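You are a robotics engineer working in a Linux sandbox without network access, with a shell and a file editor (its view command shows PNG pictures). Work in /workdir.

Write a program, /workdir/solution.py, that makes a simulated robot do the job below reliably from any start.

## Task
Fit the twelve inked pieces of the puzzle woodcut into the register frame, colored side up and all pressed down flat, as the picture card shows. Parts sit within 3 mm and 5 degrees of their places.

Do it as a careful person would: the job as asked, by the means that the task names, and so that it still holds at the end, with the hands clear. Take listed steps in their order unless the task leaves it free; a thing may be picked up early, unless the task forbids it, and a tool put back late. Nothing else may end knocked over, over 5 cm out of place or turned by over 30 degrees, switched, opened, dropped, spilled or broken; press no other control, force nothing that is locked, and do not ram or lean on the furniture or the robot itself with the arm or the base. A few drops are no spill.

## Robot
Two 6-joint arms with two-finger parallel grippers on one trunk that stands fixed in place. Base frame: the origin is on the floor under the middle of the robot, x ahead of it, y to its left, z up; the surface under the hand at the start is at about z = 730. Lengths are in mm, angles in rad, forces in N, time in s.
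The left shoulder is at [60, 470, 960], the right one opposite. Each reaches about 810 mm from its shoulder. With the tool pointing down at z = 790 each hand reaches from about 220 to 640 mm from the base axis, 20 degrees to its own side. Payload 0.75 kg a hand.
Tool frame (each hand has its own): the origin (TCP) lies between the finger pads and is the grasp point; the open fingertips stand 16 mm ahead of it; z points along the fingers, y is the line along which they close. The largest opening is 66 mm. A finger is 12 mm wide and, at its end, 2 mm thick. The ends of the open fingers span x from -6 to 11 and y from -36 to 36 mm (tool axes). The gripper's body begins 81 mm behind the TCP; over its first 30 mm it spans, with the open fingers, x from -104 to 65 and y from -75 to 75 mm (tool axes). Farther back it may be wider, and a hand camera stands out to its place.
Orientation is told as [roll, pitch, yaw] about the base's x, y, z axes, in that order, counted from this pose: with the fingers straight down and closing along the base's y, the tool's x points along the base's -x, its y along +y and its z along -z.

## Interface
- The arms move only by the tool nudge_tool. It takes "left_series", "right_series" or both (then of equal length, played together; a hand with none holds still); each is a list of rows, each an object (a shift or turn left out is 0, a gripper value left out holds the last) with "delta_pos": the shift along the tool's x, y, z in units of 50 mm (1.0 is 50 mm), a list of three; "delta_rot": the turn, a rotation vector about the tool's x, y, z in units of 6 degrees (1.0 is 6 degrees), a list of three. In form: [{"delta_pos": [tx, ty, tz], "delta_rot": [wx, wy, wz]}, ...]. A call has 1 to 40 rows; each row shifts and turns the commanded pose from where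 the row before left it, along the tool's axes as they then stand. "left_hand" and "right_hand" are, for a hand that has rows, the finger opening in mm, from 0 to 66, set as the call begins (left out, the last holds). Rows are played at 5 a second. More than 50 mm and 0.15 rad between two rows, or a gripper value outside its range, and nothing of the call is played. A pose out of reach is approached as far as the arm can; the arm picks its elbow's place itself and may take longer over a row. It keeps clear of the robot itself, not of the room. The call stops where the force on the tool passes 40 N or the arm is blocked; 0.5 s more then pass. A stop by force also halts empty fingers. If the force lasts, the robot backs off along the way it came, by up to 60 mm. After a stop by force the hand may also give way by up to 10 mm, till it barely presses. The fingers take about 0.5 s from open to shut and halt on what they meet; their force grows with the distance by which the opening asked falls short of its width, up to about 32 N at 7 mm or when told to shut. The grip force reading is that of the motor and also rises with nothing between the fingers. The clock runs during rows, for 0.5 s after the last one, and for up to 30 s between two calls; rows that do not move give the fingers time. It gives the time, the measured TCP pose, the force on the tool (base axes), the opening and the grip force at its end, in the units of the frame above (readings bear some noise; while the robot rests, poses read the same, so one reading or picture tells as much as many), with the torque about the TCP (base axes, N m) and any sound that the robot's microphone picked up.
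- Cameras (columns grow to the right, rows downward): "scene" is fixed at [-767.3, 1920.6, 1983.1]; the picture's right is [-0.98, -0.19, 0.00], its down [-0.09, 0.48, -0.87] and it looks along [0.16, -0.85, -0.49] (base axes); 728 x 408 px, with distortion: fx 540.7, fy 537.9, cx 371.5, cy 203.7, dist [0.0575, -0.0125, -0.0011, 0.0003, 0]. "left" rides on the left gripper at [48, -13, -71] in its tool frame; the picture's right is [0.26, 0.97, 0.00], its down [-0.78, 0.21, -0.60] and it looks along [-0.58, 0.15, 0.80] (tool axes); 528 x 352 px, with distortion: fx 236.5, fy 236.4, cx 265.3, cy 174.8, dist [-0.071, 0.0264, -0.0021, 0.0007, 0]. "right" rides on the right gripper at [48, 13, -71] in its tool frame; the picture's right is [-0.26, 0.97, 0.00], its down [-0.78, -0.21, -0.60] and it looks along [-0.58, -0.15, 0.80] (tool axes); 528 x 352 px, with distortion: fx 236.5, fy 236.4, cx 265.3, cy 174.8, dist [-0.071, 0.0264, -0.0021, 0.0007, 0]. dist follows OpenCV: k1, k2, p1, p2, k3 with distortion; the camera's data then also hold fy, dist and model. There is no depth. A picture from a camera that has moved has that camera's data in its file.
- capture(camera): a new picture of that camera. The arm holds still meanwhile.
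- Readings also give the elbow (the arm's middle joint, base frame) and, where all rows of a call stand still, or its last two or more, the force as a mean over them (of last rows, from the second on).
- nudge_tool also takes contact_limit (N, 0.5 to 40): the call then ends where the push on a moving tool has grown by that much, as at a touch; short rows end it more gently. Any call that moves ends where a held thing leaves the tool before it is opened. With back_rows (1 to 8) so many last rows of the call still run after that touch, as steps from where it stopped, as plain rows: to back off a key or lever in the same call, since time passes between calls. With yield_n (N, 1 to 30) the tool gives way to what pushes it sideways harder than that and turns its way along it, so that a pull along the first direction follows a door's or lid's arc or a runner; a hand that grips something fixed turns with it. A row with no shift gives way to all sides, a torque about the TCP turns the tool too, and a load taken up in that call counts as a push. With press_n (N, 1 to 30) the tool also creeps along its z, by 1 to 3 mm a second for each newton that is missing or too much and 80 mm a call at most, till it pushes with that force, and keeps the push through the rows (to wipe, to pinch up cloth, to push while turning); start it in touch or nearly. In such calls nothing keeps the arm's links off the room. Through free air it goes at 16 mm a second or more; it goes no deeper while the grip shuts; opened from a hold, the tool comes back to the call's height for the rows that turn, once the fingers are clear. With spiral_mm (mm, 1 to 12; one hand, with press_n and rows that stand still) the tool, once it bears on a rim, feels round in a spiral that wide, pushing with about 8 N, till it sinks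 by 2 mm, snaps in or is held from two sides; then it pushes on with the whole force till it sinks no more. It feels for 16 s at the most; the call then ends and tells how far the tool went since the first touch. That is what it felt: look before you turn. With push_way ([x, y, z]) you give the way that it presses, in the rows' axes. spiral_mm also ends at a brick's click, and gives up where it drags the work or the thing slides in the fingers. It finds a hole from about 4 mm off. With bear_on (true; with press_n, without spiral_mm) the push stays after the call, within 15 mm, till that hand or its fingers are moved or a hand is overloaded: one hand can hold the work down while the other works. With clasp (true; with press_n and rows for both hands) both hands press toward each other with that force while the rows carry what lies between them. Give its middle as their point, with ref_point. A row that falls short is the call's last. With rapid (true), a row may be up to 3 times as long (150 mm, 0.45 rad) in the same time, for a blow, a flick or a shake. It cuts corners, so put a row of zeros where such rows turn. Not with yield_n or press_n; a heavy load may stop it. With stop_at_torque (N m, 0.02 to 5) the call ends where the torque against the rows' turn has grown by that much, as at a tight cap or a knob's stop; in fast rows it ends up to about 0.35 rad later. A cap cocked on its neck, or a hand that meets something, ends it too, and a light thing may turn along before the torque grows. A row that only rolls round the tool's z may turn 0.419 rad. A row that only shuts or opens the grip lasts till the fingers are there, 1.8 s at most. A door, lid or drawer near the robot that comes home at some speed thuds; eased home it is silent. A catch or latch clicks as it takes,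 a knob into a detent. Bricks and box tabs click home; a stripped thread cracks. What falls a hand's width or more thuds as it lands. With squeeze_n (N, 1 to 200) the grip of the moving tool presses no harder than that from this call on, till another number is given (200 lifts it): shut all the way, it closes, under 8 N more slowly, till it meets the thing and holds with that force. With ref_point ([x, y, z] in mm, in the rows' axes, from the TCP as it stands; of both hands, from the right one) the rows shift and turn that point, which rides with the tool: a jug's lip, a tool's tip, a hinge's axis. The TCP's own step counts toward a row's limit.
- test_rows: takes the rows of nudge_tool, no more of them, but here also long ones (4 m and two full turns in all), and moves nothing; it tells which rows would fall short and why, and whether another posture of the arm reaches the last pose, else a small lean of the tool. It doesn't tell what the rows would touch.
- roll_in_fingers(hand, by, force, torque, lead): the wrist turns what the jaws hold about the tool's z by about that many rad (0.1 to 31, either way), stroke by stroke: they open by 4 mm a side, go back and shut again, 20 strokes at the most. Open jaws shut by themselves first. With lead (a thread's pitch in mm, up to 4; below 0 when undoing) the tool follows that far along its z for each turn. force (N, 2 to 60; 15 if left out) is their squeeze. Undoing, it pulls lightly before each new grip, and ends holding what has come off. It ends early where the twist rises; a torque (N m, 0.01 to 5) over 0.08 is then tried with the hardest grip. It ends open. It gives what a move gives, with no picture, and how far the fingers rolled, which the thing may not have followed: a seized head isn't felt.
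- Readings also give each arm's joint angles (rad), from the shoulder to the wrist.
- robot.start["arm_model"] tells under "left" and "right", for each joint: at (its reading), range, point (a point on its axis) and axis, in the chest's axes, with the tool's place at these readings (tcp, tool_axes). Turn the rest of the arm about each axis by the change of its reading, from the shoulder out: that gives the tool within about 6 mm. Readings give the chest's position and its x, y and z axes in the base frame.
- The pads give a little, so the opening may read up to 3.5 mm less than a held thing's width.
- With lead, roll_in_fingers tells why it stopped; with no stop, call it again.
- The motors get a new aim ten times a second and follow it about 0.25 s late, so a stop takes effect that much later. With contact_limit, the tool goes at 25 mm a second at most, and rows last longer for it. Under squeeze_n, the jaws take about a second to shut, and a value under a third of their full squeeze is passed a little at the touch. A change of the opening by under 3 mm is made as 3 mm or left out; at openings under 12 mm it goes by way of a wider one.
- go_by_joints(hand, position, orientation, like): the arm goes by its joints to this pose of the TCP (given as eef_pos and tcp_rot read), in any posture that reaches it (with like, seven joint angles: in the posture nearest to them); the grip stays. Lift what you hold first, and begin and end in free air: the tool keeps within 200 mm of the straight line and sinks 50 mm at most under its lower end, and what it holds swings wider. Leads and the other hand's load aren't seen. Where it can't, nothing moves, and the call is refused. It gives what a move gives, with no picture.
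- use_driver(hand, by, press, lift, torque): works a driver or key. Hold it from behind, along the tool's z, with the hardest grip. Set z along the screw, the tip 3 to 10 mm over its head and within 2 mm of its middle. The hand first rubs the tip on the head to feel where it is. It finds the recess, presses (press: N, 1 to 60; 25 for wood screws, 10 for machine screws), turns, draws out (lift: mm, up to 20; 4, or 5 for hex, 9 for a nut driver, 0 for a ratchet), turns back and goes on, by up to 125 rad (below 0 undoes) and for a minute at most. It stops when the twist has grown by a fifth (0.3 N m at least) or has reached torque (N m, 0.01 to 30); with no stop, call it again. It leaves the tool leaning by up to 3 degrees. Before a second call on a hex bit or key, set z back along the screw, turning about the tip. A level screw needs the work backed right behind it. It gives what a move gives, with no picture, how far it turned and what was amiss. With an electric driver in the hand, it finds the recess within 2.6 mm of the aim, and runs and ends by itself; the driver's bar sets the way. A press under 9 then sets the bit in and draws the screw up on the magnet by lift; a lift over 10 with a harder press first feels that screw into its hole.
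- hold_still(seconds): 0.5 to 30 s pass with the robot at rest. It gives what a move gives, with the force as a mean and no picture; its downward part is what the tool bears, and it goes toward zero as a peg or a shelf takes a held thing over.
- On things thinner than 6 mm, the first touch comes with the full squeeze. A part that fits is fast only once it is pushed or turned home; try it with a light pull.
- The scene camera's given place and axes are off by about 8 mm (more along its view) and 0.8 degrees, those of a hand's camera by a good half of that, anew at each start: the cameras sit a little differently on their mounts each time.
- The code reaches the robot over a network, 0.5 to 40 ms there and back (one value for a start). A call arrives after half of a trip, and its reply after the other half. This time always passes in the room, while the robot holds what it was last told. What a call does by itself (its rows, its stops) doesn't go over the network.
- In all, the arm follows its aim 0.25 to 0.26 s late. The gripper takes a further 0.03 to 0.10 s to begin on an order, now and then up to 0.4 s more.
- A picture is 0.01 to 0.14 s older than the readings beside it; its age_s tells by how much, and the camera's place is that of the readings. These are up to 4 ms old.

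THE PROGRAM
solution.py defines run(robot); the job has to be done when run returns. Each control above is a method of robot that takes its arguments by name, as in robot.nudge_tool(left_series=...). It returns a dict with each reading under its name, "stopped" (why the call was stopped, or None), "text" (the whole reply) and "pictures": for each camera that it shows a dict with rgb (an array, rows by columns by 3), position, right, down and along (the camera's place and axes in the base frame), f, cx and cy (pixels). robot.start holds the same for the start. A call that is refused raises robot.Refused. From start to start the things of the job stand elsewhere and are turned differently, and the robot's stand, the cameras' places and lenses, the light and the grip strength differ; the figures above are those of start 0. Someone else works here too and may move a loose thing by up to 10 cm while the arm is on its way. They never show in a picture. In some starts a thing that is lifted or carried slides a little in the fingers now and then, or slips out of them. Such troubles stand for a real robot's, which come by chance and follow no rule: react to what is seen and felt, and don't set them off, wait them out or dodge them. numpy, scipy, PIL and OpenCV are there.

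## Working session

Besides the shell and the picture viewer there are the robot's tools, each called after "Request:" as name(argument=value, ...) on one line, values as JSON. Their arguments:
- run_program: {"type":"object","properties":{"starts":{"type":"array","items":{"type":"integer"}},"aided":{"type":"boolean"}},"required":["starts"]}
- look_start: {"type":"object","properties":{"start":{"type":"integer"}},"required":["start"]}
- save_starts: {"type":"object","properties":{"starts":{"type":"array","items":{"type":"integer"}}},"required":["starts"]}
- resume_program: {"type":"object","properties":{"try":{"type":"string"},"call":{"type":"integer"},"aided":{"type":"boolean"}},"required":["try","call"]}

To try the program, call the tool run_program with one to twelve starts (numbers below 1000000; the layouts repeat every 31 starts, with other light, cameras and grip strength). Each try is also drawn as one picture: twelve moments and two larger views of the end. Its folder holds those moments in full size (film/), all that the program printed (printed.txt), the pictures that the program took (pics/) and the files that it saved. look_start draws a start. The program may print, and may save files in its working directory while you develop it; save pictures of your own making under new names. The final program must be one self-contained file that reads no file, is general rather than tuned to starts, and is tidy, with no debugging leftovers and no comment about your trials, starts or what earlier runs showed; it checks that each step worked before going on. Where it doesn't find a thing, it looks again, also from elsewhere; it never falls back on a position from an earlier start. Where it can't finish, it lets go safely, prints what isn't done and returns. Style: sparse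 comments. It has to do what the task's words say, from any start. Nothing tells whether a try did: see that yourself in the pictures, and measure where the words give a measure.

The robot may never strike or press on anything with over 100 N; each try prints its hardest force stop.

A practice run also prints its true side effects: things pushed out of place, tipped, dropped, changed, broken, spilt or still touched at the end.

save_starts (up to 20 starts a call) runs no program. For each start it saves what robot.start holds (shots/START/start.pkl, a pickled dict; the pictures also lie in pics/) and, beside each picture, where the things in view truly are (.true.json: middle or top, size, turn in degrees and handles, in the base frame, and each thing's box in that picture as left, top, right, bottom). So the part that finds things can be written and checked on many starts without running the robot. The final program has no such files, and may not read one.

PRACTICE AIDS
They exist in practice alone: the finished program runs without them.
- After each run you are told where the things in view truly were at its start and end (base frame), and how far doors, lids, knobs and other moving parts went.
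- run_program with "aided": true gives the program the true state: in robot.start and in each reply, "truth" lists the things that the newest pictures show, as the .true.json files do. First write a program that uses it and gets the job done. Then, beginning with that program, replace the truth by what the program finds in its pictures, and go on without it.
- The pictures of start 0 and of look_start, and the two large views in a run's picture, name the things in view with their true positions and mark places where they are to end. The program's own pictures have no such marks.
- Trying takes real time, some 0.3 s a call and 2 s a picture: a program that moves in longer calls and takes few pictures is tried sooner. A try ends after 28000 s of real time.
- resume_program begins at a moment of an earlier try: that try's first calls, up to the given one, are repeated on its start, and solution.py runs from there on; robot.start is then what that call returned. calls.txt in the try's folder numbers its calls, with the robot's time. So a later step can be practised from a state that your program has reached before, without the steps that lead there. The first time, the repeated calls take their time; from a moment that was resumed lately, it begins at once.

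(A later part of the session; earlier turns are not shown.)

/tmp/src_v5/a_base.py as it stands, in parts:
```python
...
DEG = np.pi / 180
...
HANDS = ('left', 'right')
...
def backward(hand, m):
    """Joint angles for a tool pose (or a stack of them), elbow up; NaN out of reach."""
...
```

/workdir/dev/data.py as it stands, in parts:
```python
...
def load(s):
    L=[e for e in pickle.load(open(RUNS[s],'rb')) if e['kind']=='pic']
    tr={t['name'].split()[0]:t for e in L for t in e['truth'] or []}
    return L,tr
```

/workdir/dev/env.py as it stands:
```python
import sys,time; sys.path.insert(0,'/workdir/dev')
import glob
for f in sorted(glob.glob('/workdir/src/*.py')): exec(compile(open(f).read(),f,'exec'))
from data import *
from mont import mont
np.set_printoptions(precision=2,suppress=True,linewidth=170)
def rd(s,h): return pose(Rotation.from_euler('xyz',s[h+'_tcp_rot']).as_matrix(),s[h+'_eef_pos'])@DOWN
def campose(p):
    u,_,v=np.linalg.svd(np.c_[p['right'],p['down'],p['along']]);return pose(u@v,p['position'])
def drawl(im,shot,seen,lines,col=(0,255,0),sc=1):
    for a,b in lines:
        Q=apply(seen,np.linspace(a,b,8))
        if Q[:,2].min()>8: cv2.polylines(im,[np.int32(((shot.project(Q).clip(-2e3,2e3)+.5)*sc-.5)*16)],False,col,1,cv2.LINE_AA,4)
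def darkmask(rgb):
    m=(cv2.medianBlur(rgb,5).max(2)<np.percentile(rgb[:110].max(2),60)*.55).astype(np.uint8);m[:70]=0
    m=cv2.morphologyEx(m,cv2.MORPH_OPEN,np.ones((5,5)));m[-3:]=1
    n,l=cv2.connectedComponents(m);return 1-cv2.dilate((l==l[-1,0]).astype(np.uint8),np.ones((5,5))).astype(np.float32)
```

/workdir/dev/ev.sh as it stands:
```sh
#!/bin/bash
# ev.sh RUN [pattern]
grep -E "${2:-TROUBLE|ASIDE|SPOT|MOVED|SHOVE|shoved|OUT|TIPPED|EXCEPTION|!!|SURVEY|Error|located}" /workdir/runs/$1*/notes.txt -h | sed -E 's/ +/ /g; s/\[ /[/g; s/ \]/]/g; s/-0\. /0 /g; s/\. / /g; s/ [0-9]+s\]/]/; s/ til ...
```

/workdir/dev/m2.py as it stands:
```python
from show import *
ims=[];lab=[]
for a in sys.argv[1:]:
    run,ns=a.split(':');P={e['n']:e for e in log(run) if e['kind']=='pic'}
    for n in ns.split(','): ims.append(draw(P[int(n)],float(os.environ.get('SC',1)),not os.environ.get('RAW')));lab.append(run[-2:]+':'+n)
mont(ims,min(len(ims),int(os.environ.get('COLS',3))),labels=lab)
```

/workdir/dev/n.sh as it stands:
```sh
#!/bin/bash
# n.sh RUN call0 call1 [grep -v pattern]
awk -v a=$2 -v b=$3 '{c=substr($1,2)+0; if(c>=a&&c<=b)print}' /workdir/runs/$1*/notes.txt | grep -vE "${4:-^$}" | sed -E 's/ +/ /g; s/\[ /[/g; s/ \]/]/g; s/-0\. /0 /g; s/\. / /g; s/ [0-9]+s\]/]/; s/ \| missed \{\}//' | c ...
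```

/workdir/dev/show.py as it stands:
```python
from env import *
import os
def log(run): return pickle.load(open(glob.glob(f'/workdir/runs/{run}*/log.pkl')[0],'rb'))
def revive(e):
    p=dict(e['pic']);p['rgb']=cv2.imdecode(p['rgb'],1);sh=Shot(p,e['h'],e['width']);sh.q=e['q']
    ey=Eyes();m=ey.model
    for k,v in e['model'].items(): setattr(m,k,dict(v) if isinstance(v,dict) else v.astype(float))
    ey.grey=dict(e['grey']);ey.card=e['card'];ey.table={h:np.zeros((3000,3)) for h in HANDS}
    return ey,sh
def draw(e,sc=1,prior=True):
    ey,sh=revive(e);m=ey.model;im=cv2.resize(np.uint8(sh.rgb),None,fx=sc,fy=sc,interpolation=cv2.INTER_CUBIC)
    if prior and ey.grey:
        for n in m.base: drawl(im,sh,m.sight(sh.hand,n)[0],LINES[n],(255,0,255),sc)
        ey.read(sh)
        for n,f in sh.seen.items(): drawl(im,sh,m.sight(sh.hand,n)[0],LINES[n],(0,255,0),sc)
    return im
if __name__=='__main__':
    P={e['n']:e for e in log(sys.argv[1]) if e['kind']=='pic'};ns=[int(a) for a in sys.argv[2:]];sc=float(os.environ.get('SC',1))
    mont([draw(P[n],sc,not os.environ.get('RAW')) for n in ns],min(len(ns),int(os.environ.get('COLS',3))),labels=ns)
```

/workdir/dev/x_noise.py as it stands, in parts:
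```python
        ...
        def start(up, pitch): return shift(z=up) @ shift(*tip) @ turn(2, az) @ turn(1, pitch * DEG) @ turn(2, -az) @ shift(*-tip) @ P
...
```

View /tmp/m.png

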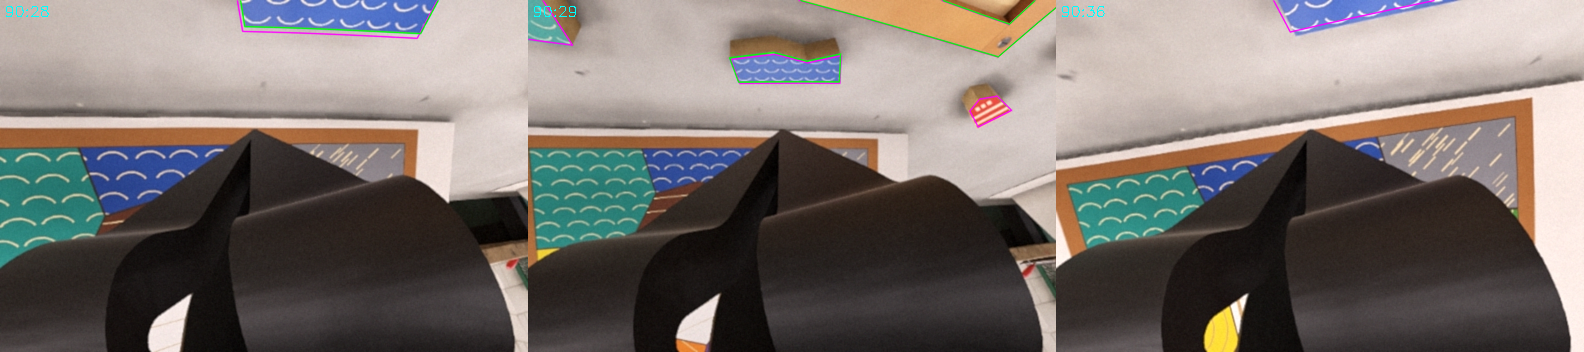

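```bash
cd /workdir/dev; export OMP_NUM_THREADS=1; cat > t_j.py <<'EOF'
from show import *
np.set_printoptions(precision=3)
run=sys.argv[1];cs=[int(a) for a in sys.argv[2:]]
for e in log(run):
    if e['kind']=='play' and e['call'] in cs:
        h=e['h'];print(e['call'],'want',e['path'][-1],'\n    aim ',backward(h,e['aim']),'\n    got ',e['q'], np.round(e['s'][h+'_joint angles'],3) if h+'_joint angles' in e['s'] else [k for k in e['s']]);
        if e['call']==cs[-1]: print(e['s']['text'][:1500])
EOF
python t_j.py 028_start190 69 70 71 77 78 79
```

```text
69 want [ 0.599  1.157  0.696 -0.021  0.667  0.151] 
    aim  [ 0.599  1.151  0.68  -0.018  0.661  0.153] 
    got  [ 0.598  1.159  0.696 -0.015  0.663  0.146] [ 0.599  1.162  0.     0.693 -0.017  0.665  0.148]
70 want [ 0.599  1.192  0.684 -0.022  0.645  0.154] 
    aim  [ 0.6    1.184  0.668 -0.022  0.639  0.156] 
    got  [ 0.599  1.179  0.689 -0.018  0.636  0.149] [ 0.599  1.183  0.     0.682 -0.017  0.641  0.148]
71 want [ 0.599  1.197  0.682 -0.023  0.642  0.154] 
    aim  [ 0.599  1.189  0.667 -0.022  0.641  0.157] 
    got  [ 0.601  1.179  0.659 -0.018  0.658  0.152] [ 0.6    1.183  0.     0.653 -0.017  0.661  0.15 ]
77 want [ 0.641  1.175  0.661 -0.24   0.736  0.567] 
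    aim  [ 0.643  1.167  0.645 -0.241  0.73   0.571] 
    got  [ 0.639  1.167  0.677 -0.235  0.72   0.566] [ 0.639  1.169  0.     0.674 -0.236  0.723  0.565]
78 want [ 0.641  1.21   0.648 -0.246  0.715  0.576] 
    aim  [ 0.644  1.205  0.628 -0.249  0.712  0.58 ] 
    got  [ 0.644  1.179  0.645 -0.248  0.716  0.584] [ 0.642  1.183  0.     0.639 -0.244  0.719  0.578]
79 want [ 0.641  1.214  0.646 -0.247  0.712  0.577] 
    aim  [ 0.64   1.209  0.63  -0.246  0.71   0.576] 
    got  [ 0.642  1.182  0.659 -0.248  0.705  0.579] [ 0.642  1.183  0.     0.658 -0.248  0.705  0.579]
clock: 134.1
left_eef_pos: [304.4, 430.8, 962.0]
left_tcp_rot: [-0.026, -0.012, -0.054]
left_ft_force: [3.9, -0.9, 0.2]
left_ft_torque: [-0.05, -0.02, 0.03]
left_grip_width: 0.0
left_grip_force: 15.3
left_joint angles: [0.138, -0.319, 0.0, 2.236, 0.028, 1.211, 0.073]
left_elbow: [23.1, 475.0, 1264.0]
right_eef_pos: [641.7, -74.5, 776.8]
right_tcp_rot: [0.12, -0.619, 0.164]
right_ft_force: [-16.6, -12.3, 5.5]
right_ft_torque: [0.04, -0.07, -0.01]
right_grip_width: 0.0
right_grip_force: 16.4
right_joint angles: [0.642, 1.183, 0.0, 0.658, -0.248, 0.705, 0.579]
right_elbow: [300.2, -290.0, 1018.0]
right joints allow a turn about the tool's z of: [2.443, -3.491]
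chest position: [-0.0, -0.1, 959.7]
chest axes: [[1.0, 0.0, 0.0], [0.0, 1.0, 0.0], [0.0, 0.0, 1.0]]
```

```bash
cd /workdir/dev; export OMP_NUM_THREADS=1; cat > t_j2.py <<'EOF'
from show import *
np.set_printoptions(precision=3)
for d in sorted(glob.glob('/workdir/runs/02[1235678]*/log.pkl')):
    L=pickle.load(open(d,'rb')); x=[e for e in L if e['kind']=='pic'][-1]['model']['x']; out=''
    for i,h in enumerate(HANDS):
        P=[e for e in L if e['kind']=='play' and e['h']==h]
        got=np.array([e['s'][h+'_joint angles'][1] for e in P]); want=np.array([e['path'][-1][1] for e in P])
        out+=f' {h} got {got.max():.3f} want {want.max():.3f} off {x[24*i+1]:+.3f} |'
    print(d.split('/')[-2].ljust(13),out)
EOF
python t_j2.py; python - <<'EOF'
import pickle,glob
s=pickle.load(open(sorted(glob.glob('/workdir/shots/*/start.pkl'))[0],'rb'))
print([(j['range']) for j in s['arm_model']['right']['joints']] if 'joints' in s['arm_model']['right'] else s['arm_model']['right'])
EOF
```

```text
021_start0     left got 1.161 want 1.163 off +0.001 | right got 1.063 want 1.065 off -0.001 |
021_start1     left got 1.129 want 1.127 off +0.008 | right got 1.103 want 1.104 off -0.002 |
021_start3     left got 1.103 want 1.101 off -0.003 | right got 1.073 want 1.072 off +0.001 |
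021_start4     left got 1.197 want 1.190 off +0.006 | right got 1.183 want 1.181 off +0.004 |
022_start13    left got 1.210 want 1.209 off -0.003 | right got 1.189 want 1.184 off +0.011 |
022_start6     left got 1.162 want 1.162 off +0.004 | right got 1.203 want 1.201 off +0.005 |
022_start9     left got 1.115 want 1.110 off -0.002 | right got 1.070 want 1.069 off +0.004 |
023_start15    left got 1.133 want 1.134 off +0.003 | right got 1.138 want 1.141 off -0.004 |
023_start18    left got 1.178 want 1.175 off +0.013 | right got 1.124 want 1.122 off +0.001 |
023_start2     left got 1.044 want 1.048 off +0.004 | right got 1.075 want 1.073 off +0.010 |
023_start5     left got 1.091 want 1.089 off -0.004 | right got 1.101 want 1.101 off +0.000 |
023_start7     left got 1.115 want 1.115 off +0.001 | right got 1.152 want 1.149 off +0.002 |
023_start8     left got 1.199 want 1.201 off +0.005 | right got 1.108 want 1.103 off +0.006 |
025_start10    left got 1.112 want 1.110 off +0.001 | right got 1.108 want 1.106 off +0.001 |
025_start11    left got 1.190 want 1.186 off +0.005 | right got 1.082 want 1.083 off +0.003 |
025_start12    left got 1.168 want 1.161 off +0.008 | right got 1.026 want 1.027 off +0.004 |
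025_start14    left got 1.072 want 1.068 off -0.004 | right got 1.086 want 1.085 off -0.001 |
026_start14    left got 0.881 want 0.880 off -0.006 | right got 0.819 want 0.816 off -0.003 |
026_start6     left got 0.901 want 0.894 off +0.001 | right got 0.808 want 0.803 off +0.002 |
027_start14    left got 1.080 want 1.079 off -0.003 | right got 1.061 want 1.063 off -0.000 |
027_start16    left got 1.098 want 1.091 off +0.005 | right got 1.194 want 1.190 off +0.004 |
027_start17    left got 1.063 want 1.060 off +0.001 | right got 0.998 want 1.000 off +0.002 |
027_start19    left got 1.127 want 1.124 off -0.002 | right got 1.178 want 1.177 off +0.007 |
028_start126   left got 1.084 want 1.082 off +0.004 | right got 1.086 want 1.085 off +0.007 |
028_start158   left got 1.114 want 1.112 off -0.000 | right got 1.080 want 1.081 off +0.002 |
028_start190   left got 1.182 want 1.185 off +0.006 | right got 1.183 want 1.219 off +0.003 |
028_start222   left got 1.096 want 1.089 off -0.003 | right got 1.110 want 1.111 off +0.001 |
028_start254   left got 1.196 want 1.194 off +0.005 | right got 1.194 want 1.189 off +0.005 |
028_start286   left got 1.119 want 1.122 off +0.001 | right got 1.152 want 1.155 off +0.001 |
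028_start62    left got 1.169 want 1.170 off +0.002 | right got 1.058 want 1.061 off -0.001 |
028_start94    left got 1.127 want 1.128 off +0.010 | right got 1.110 want 1.115 off -0.000 |
{'at': [0.27663, 0.24976, 0.0, 1.46922, 0.00087, 1.44059, 0.27471], 'range': [[-3.05433, 3.05433], [-1.81514, 1.22173], [0.0, 0.0], [0.03491, 3.10669], [-3.05433, 3.05433], [-1.8326, 2.19911], [-3.05433, 3.05433]], 'point': [[60.0, -470.0, -48.1], [60.0, -470.0, 0.0], [60.0, -470.0, 0.0], [186.8, -434.0, 276.0], [377.1, -380.0, 246.5], [472.3, -352.9, 231.7], [470.4, -353.4, 127.0]], 'axis': [[0.0, 0.0, 1.0], [-0.2731, 0.962, 0.0], [0.0, 0.0, 0.0], [-0.2731, 0.962, 0.0], [0.9514, 0.2702, -0.1476], [-0.273, 0.962, 0.0009], [-0.0175, -0.0041, -0.9998]], 'slides': [False, False, False, False, False, False, False], 'tcp': [468.9, -353.8, 32.0], 'tool_axes': [[-0.9999, -0.001, 0.0167], [-0.0011, 1.0, -0.0041], [-0.0167, -0.0041, -0.9999]]}
```

```bash
cd /workdir/dev; export OMP_NUM_THREADS=1; cat > t_j3.py <<'EOF'
from show import *
np.set_printoptions(precision=3)
for d in sorted(glob.glob('/workdir/runs/02[1235678]*/log.pkl')):
    L=pickle.load(open(d,'rb'))
    for h in HANDS:
        P=[e for e in L if e['kind']=='play' and e['h']==h and e['path'][-1][1]>1.178]
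        for e in sorted(P,key=lambda e:-e['path'][-1][1])[:2]:
            print(d.split('/')[-2].ljust(13),h[0],e['call'],'want %.3f'%e['path'][-1][1],'got',np.array(e['s'][h+'_joint angles'])[[0,1,3,5]],'q2 %.3f'%e['q'][1],'F',e['s'][h+'_ft_force'])
EOF
python t_j3.py; python - <<'EOF'
from show import *
for r in ('028_start190','021_start4','022_start6','022_start13'):
    x=[e for e in log(r) if e['kind']=='pic'][-1]['model']['x']; print(r,'L',x[:6]/DEG,x[6:9],x[9:12]/DEG,'R',x[24:30]/DEG,x[30:33],x[33:36]/DEG)
EOF
```

```text
021_start4    l 361 want 1.190 got [0.639 1.197 0.579 1.115] q2 1.197 F [-6.9, 5.7, 1.1]
021_start4    r 109 want 1.181 got [0.417 1.183 0.731 0.939] q2 1.182 F [-2.2, -0.8, 1.8]
022_start13   l 358 want 1.209 got [0.569 1.21  0.637 1.143] q2 1.206 F [-2.1, 0.4, 1.4]
022_start13   l 356 want 1.202 got [0.571 1.203 0.621 1.164] q2 1.198 F [-4.6, 2.3, 1.1]
022_start13   r 72 want 1.184 got [0.764 1.189 0.717 0.613] q2 1.186 F [-2.3, -2.1, 2.3]
022_start13   r 83 want 1.184 got [0.785 1.187 0.738 0.763] q2 1.183 F [2.1, 3.4, 1.1]
022_start6    r 396 want 1.201 got [0.794 1.203 0.702 0.634] q2 1.198 F [-6.9, -8.3, 3.0]
022_start6    r 395 want 1.196 got [0.792 1.192 0.709 0.63 ] q2 1.189 F [1.5, 1.0, 1.8]
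023_start8    l 254 want 1.201 got [0.585 1.199 0.667 1.065] q2 1.196 F [-12.8, 8.4, 2.3]
023_start8    l 255 want 1.196 got [0.585 1.199 0.67  1.061] q2 1.197 F [-0.8, 0.9, 0.3]
025_start11   l 119 want 1.186 got [0.944 1.19  0.728 0.85 ] q2 1.188 F [-5.3, 7.8, 2.5]
027_start16   r 362 want 1.190 got [0.915 1.194 0.714 1.018] q2 1.190 F [-1.1, -2.1, 1.7]
028_start190  l 285 want 1.185 got [0.6   1.18  0.672 1.059] q2 1.180 F [-10.3, 7.3, 2.0]
028_start190  l 286 want 1.180 got [0.599 1.182 0.672 1.059] q2 1.181 F [7.4, -4.1, 0.5]
028_start190  r 493 want 1.219 got [0.641 1.183 0.642 0.723] q2 1.180 F [-16.4, -13.7, 5.9]
028_start190  r 95 want 1.217 got [0.639 1.183 0.653 0.709] q2 1.180 F [-18.7, -14.4, 7.3]
028_start254  l 50 want 1.194 got [0.188 1.187 0.648 0.787] q2 1.185 F [-0.6, 0.1, 3.0]
028_start254  l 406 want 1.191 got [0.675 1.196 0.726 0.602] q2 1.193 F [-7.9, 6.6, 1.3]
028_start254  r 314 want 1.189 got [0.117 1.194 0.714 1.021] q2 1.193 F [-8.1, -0.3, 2.3]
028_start254  r 414 want 1.185 got [0.59  1.185 0.737 0.705] q2 1.182 F [0.8, -0.9, 1.3]
028_start190 L [ 0.88  0.36  0.32 -1.76  0.27  4.65] [-1.13 -3.11  0.25] [ 0.04 -0.46 -0.08] R [ 0.21  0.17  0.19 -2.24  3.33 -2.09] [0.5  0.84 0.41] [-0.22 -0.19  0.02]
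021_start4 L [ 0.99  0.37  0.31 -1.77  0.28  4.7 ] [-0.81 -1.92 -0.  ] [-0.01 -0.47 -0.09] R [ 0.11  0.24  0.01 -2.31  3.44 -2.12] [-1.27  1.72  0.31] [-0.19 -0.11  0.01]
022_start6 L [-1.22  0.21  0.27  3.24  2.93 -2.82] [3.45 1.03 1.39] [-0.18 -0.12  0.11] R [ 0.27  0.29 -0.12  0.09  0.48  1.62] [-1.59 -2.03 -0.  ] [ 0.15 -0.13  0.02]
022_start13 L [ 0.22 -0.15 -0.43  0.77 -1.39  0.45] [-0.2   0.4  -0.81] [-0.19  0.4  -0.02] R [-0.29  0.66  0.09 -0.42  0.62  1.74] [ 1.15 -0.47 -0.16] [-0.01 -0.69 -0.03]
```

```bash
cd /workdir; dev/ev.sh 028_start126 "TROUBLE|ASIDE|SPOT|!!|OUT"; echo; dev/ev.sh 028_start254 "TROUBLE|ASIDE|SPOT|!!|OUT|SHOVE|shoved|MOVED" | head -30; echo; dev/ev.sh 028_start62 "PRESS" | tail -8; cat dev/t_plan2.py | head -40
```

```text
[138 p50] TROUBLE it is not seen in the hand
[138 p50] ASIDE brown
[147 p52] SPOT brown True at [576.3 -125.8 730 0 0 155.6] true [573 -125 739.] yaw 156.0 tilt 0

[44 p20] SHOVE grey left [-34.4 -24 0.] at [695.2 303.8 730 0 0 99.1]
[50 p21] TROUBLE the fingers do not get down
[53 p22] SHOVE grey left [-34.5 -24 0.] at [697.2 304.2 730 0 0 99.1]
[62 p24] shoved grey by [-24 -27.9 -0.] at [673.3 276.3 730 0 0 120.8] unsure
[66 p26] SPOT grey False unknown true [676 283 739.] yaw 102.0 tilt 0
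[66 p26] MOVED grey at [667 285.7 730 0 0 102.7] true [676 283 739.] yaw 102.0 tilt 0
[149 p52] SHOVE blue right [-3.5 -0.6 0.] off [-0.7 2 0 0 0 -1.5]
[158 p54] shoved blue by [-2.9 0.6 0.] off [-1.3 -1 0 0 0 -0.1] 
[179 p61] SHOVE green right [-3.2 5.1 0.] off [3.9 1.7 0 0 0 -2.7]
[188 p63] shoved green by [-3.2 4.5 -0.] off [-0.7 -1.6 0 0 0 -0.2] 
[249 p82] SHOVE orange right [2.5 -0.2 0.] off [0.1 -1.2 0 0 0 -0.1]
[259 p84] shoved orange by [1.7 0.8 0.] off [-0.6 0.4 0 0 0 -0.] 
[374 p117] SHOVE red right [7.9 18.4 0.] at [586.8 -30.7 730 0 0 2.2]
[383 p119] shoved red by [1.3 17.7 -0.] at [588.2 -13 730 0 0 0.2] 
[383 p119] SHOVE red right [5 19.4 0.] at [588.2 -13 730 0 0 0.2]
[391 p121] shoved red by [0.6 19.8 -0.] at [588.8 6.8 730 0 0 -1.7] 
[391 p121] SHOVE red left [2.3 -7.2 0.] at [588.8 6.8 730 0 0 -1.7]
[400 p123] shoved red by [4.4 -3.9 -0.] at [593.2 2.9 730 0 0 -8.8] 
[400 p123] SHOVE red left [3.6 -19.7 0.] at [593.2 2.9 730 0 0 -8.8]
[409 p125] shoved red by [9.3 -11.6 0.] at [602.5 -8.7 730 0 0 -20.7] 
[448 p136] SHOVE red left [0.1 2.5 0.] off [1.1 -0.5 0 0 0 0.8]
[457 p138] shoved red by [0.1 1.9 0.] off [-0.7 -0.3 0 0 0 -1.1] 

[432 p132] PRESS purple off [1.3 0.8 0.1 0 0 0.1]
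[438 p133] PRESS black off [-0.7 0.7 0.1 0 0 -0.2]
[444 p134] PRESS white off [0.7 -0.8 0.1 0 0 0.2]
[450 p135] PRESS red off [-1.7 -2 0.1 0 0 -0.1]
[459 p136] PRESS pink off [-0.8 0.3 0.1 0 0 0.2]
[469 p139] PRESS red off [-1.9 -1.8 0.1 0 0 -0.2]
[480 p141] PRESS red off [-1.8 -1.5 0.1 0 0 -0.1]
[491 p143] PRESS red off [-1.8 -1.4 0.1 0 0 -0.2]
from env import *
ims=[]
for st,n in ((4,'blue'),(6,'red'),(9,'purple'),(13,'blue'),(6,'grey'),(18,'pink')):
    L=pickle.load(open(f'lay{st}.pkl','rb'));ey=Eyes();m=ey.model;ey.card=L['card']
    if n not in L['W']: t=load(st)[1][n];L['W'][n]=flat(*t['centre'][:2],t['yaw']*DEG,730)
    for k,W in L['W'].items(): m.put(k,W,0)
    g=Grasps(n);room=Room(ey,n);W=m.where(n);T=W@g.tool
    h=min(HANDS,key=lambda h:np.linalg.norm(W[:2,3]-SHOULDER[h][:2]))
    a=np.isfinite(np.maximum(*[strain(m.joints_for(h,shift(z=z)@T)) for z in(-2,44)]));b=np.isfinite(room.hand_cost(T,g.opening));c=np.isfinite(room.finger_cost(T,g.width,g.opening))
    print(st,n,W[:2,3].round(),h,np.linalg.norm(W[:2,3]-SHOULDER[h][:2]).round(),'reach',a.sum(),'+hand',(a&b).sum(),'+fing',(a&b&c).sum(),'card dist',room.before_card(W[None,:3,3]).round())
    im=np.full((520,700,3),40,np.uint8);f=lambda p:np.int32(np.c_[350-p[:,1]*.6,520-(p[:,0]-50)*.6]*16)
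    for k in L['W']: cv2.polylines(im,[f(apply(m.where(k),lifted(OUTER if k=='frame' else OUTLINE[k],0)))],True,(255,80,80) if k==n else (255,255,255),1,cv2.LINE_AA,4)
    cv2.polylines(im,[f(apply(ey.card@CARD_SLOPE,lifted(CARD_FACE,0)))],True,(0,255,255),1,cv2.LINE_AA,4)
    for hh in HANDS:
        for r in(598,700): cv2.circle(im,tuple(f(SHOULDER[hh][None])[0]),int(r*.6*16),(0,160,0),1,cv2.LINE_AA,4)
    ims.append(im)
mont(ims,3)
```

```bash
cd /workdir; dev/n.sh 028_start126 128 147; echo; dev/n.sh 028_start254 44 51; echo;  dev/n.sh 028_start62 450 503 "look|travel|located" | head -50; cd dev;  export OMP_NUM_THREADS=1; python m2.py 028_start126:48,49,50 028_start254:21,22,23
```

```text
[128 p47] grip 43.8 -> 43.7 0.0
[129 p47] slide by [0 0 38.] err [0.4 -0.8 0.3] F [0.7, -0.8, -2.6]
[130 p48] look left seen green frame yellow orange grey blue | missed {'red': 1.0}
[130 p48] RELEASED green off [0.7 -1.1 0.1 0 0 0.9] true [407 89 748.] yaw -89.0 tilt 0
[130 p48] PLAN brown right g 85 cost 3.4 w 32.3 lean -32 at [565.3 -51.6 730 0 0 166.8] stage None
[131 p48] travel left err [-0.6 -0.1 -0.1] q [0.16, -0.33, 2.25, -0.0, 1.23, 0.19]
[132 p48] travel right err [0.6 0.4 0.5] q [0.81, 0.99, 0.93, -0.5, 0.87, -1.97]
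[133 p49] look right seen frame brown
[133 p49] place brown at [565.3 -51.4 730 0 0 166.9] true [563 -51 739.] yaw 167.0 tilt 0
[134 p49] slide by [-0.4 -0.3 -30.6] err [-0.4 0.1 0.5] F [-4.7, -5.7, 2.1]
[135 p49] slide C by [0.4 -0.1 -14.5] err [-0.5 1 -0.1] F [-4.9, -5.0, 1.6]
[136 p49] grip 0 -> 26.7 33.5
[137 p49] slide by [0 0 40.] err [-0.5 -0.3 0.2] F [2.1, 3.4, -3.7]
[138 p50] look right seen frame | missed {'brown': 0.73}
[138 p50] refit brown False
[138 p50] refit brown False
[138 p50] TROUBLE it is not seen in the hand
[138 p50] ASIDE brown
[139 p50] travel right err [0.5 -0.8 0.8] q [0.77, 0.9, 1.14, -0.61, 0.89, -1.65]
[140 p50] slide by [-0.5 0.8 -30.8] err [0.6 -1 0.] F [-4.8, -3.7, 0.7]
[141 p50] slide C by [-0.6 1 -10.] err [0.1 -1.2 -0.4] F [-5.5, -4.0, 2.7]
[141 p50] letting brown at [563.4 -121.8 729.6 -0.3 0.1 149.9]
[143 p50] grip 36.7 -> 36.9 0.1
[144 p50] slide by [0 0 38.] err [0 -0.7 -0.6] F [4.2, 4.1, -2.9]
[145 p51] look right seen | missed {'brown': 1.0}
[145 p51] RELEASED brown at [563.5 -121.3 730 0 0 149.9] unsure true [573 -125 739.] yaw 156.0 tilt 0
[146 p51] travel right err [1 1.9 3.6] q [0.68, 0.8, 1.04, -0.18, 1.09, -2.26]
[147 p52] look right seen frame | missed {'brown': 0.78}
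[147 p52] SPOT brown True at [576.3 -125.8 730 0 0 155.6] true [573 -125 739.] yaw 156.0 tilt 0
[147 p52] located brown at [576.3 -125.8 730 0 0 155.6] true [573 -125 739.] yaw 156.0 tilt 0
[147 p52] PLAN brown right g 2 cost 1.5 w 31.2 lean -28 at [576.3 -125.8 730 0 0 155.6] stage None

[44 p20] SURVEY: missing []
[44 p20] PLAN grey None
[44 p20] SHOVE grey left [-34.4 -24 0.] at [695.2 303.8 730 0 0 99.1]
[45 p20] travel right err [-0.6 -1 1.1] q [0.16, -0.32, 2.24, -0.0, 1.21, 0.14]
[46 p20] travel left err [1.1 0 2.2] q [0.19, 1.09, 0.7, 0.15, 0.84, -0.4]
[47 p21] look left seen grey
[48 p21] slide by [1.8 0.2 -29.5] err [0.8 0.1 1.4] F [-10.4, 2.7, 1.6]
[49 p21] slide C by [-0.8 -0.1 -18.4] err [2.7 -0.2 5.8] F [-10.6, 1.2, 3.1]
[50 p21] slide C by [-2.7 0.2 -7.8] err [2.4 -0.3 5.9] F [-0.6, 0.1, 3.0]
[50 p21] TROUBLE the fingers do not get down
[51 p21] slide by [0 0 40.3] err [-0.4 0.5 -0.2] F [0.8, 0.1, -2.6]

[450 p135] slide by [0 0 32.] err [-0.5 0.1 0.2] F [-0.1, 0.1, -2.3]
[450 p135] PRESS red off [-1.7 -2 0.1 0 0 -0.1]
[453 p136] slide by [-0.7 0.1 -23.4] err [-0.5 -1 -1.1] F [-0.6, -0.1, 2.7]
[454 p136] slide C by [0 0.4 -9.5] err [1.8 1.2 3.] F [-6.1, -7.5, 6.0]
[455 p136] slide C by [1.5 -2.3 -2.5] err [-1.2 2.6 2.3] F [5.2, 7.2, 4.4]
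[456 p136] slide C by [3.2 -4.3 -2.3] err [-3 4.3 2.2] F [1.1, 4.7, 8.1]
[457 p136] slide C by [3.3 -4.6 -2.2] err [-3.4 3.7 2.5] F [-2.1, -0.2, 3.6]
[459 p136] slide by [0 0 32.] err [0.3 -0.7 -0.3] F [0.5, 1.4, -4.8]
[459 p136] PRESS pink off [-0.8 0.3 0.1 0 0 0.2]
[462 p137] slide by [0.8 1.4 -20.7] err [-1.4 -2 -2.8] F [-1.0, -2.2, 0.8]
[463 p137] slide C by [0.9 1.5 -7.8] err [0.1 0.1 2.8] F [-0.1, -0.6, 4.8]
[465 p137] slide by [0 0 32.] err [-0.4 -0.2 -0.8] F [1.2, -0.1, -3.3]
[469 p139] PRESS red off [-1.9 -1.8 0.1 0 0 -0.2]
[472 p140] slide by [-0.3 0.6 -23.7] err [-0.2 -1.2 -0.9] F [0.6, -0.1, 1.2]
[473 p140] slide C by [-0.2 0.6 -9.7] err [0.8 0.1 2.9] F [0.0, 0.0, 4.2]
[474 p140] slide C by [1.2 -2.4 -2.5] err [-0.9 2.9 2.5] F [2.3, 5.2, 0.9]
[475 p140] slide C by [2.8 -4.9 -2.5] err [-2.6 5 2.3] F [3.4, 7.0, 4.4]
[476 p140] slide C by [2.7 -5.2 -2.3] err [-2.7 4.9 2.6] F [2.0, 3.8, 0.7]
[478 p140] slide by [0 0 32.] err [0.1 -0.3 1.5] F [0.7, 1.0, -3.3]
[480 p141] PRESS red off [-1.8 -1.5 0.1 0 0 -0.1]
[483 p142] slide by [0.5 -0.5 -24.4] err [-1.2 -0.9 -1.8] F [-0.5, -2.0, 1.8]
[484 p142] slide C by [0.8 0.3 -8.8] err [1.1 1.6 2.9] F [-2.2, -1.2, 3.2]
[485 p142] slide C by [1 -2.4 -2.5] err [-0.9 2.6 2.6] F [6.7, 8.3, -0.4]
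[486 p142] slide C by [2.5 -4.6 -2.6] err [-2.4 4 2.5] F [-4.6, -5.5, 4.5]
[487 p142] slide C by [2.7 -4.4 -2.5] err [-2 4.8 2.5] F [3.3, 5.7, 7.6]
[489 p142] slide by [0 0 32.] err [0.9 2.8 3.] F [4.3, 4.7, -2.6]
[491 p143] PRESS red off [-1.8 -1.4 0.1 0 0 -0.2]
[494 p144] slide by [-1.3 0.7 -22.9] err [-0.6 -2.4 -3.1] F [-2.7, -4.9, 1.4]
[495 p144] slide C by [0.2 1.8 -7.5] err [1 -0.3 3.2] F [-3.3, -4.2, 5.5]
[496 p144] slide C by [0.8 -2.4 -2.5] err [-0.7 2.8 2.6] F [6.4, 9.3, -1.5]
[497 p144] slide C by [2.2 -4.9 -2.6] err [-1.1 2.4 2.6] F [6.8, 9.4, -2.0]
[499 p144] slide by [0 0 32.] err [-0.4 -0.8 0.2] F [0.8, 1.2, -3.4]
[503 p145] end grey off [-0.6 -0.4 0.1 0 0 0.2]
[503 p145] end blue off [-1.2 -0.5 0.1 0 0 0.1]
[503 p145] end teal off [0.7 -0.4 0.1 0 0 0.]
[503 p145] end green off [-0.6 -1.3 0.1 0 0 -0.]
[503 p145] end brown off [0.2 -1.3 0.2 0 0 -0.3]
[503 p145] end yellow off [0.7 -0.5 0.1 0 0 0.]
[503 p145] end white off [0.6 -0.8 0.1 0 0 0.3]
[503 p145] end pink off [-0.7 0.1 0.1 0 0 -0.2]
[503 p145] end red off [-1.4 -1.2 0.1 0 0 -0.1]
[503 p145] end black off [-0.5 0.8 0.1 0 0 -0.1]
[503 p145] end purple off [1.8 0.5 0.1 0 0 -0.5]
[503 p145] end orange off [0.7 -0.3 0.1 0 -0.1 0.1]
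```

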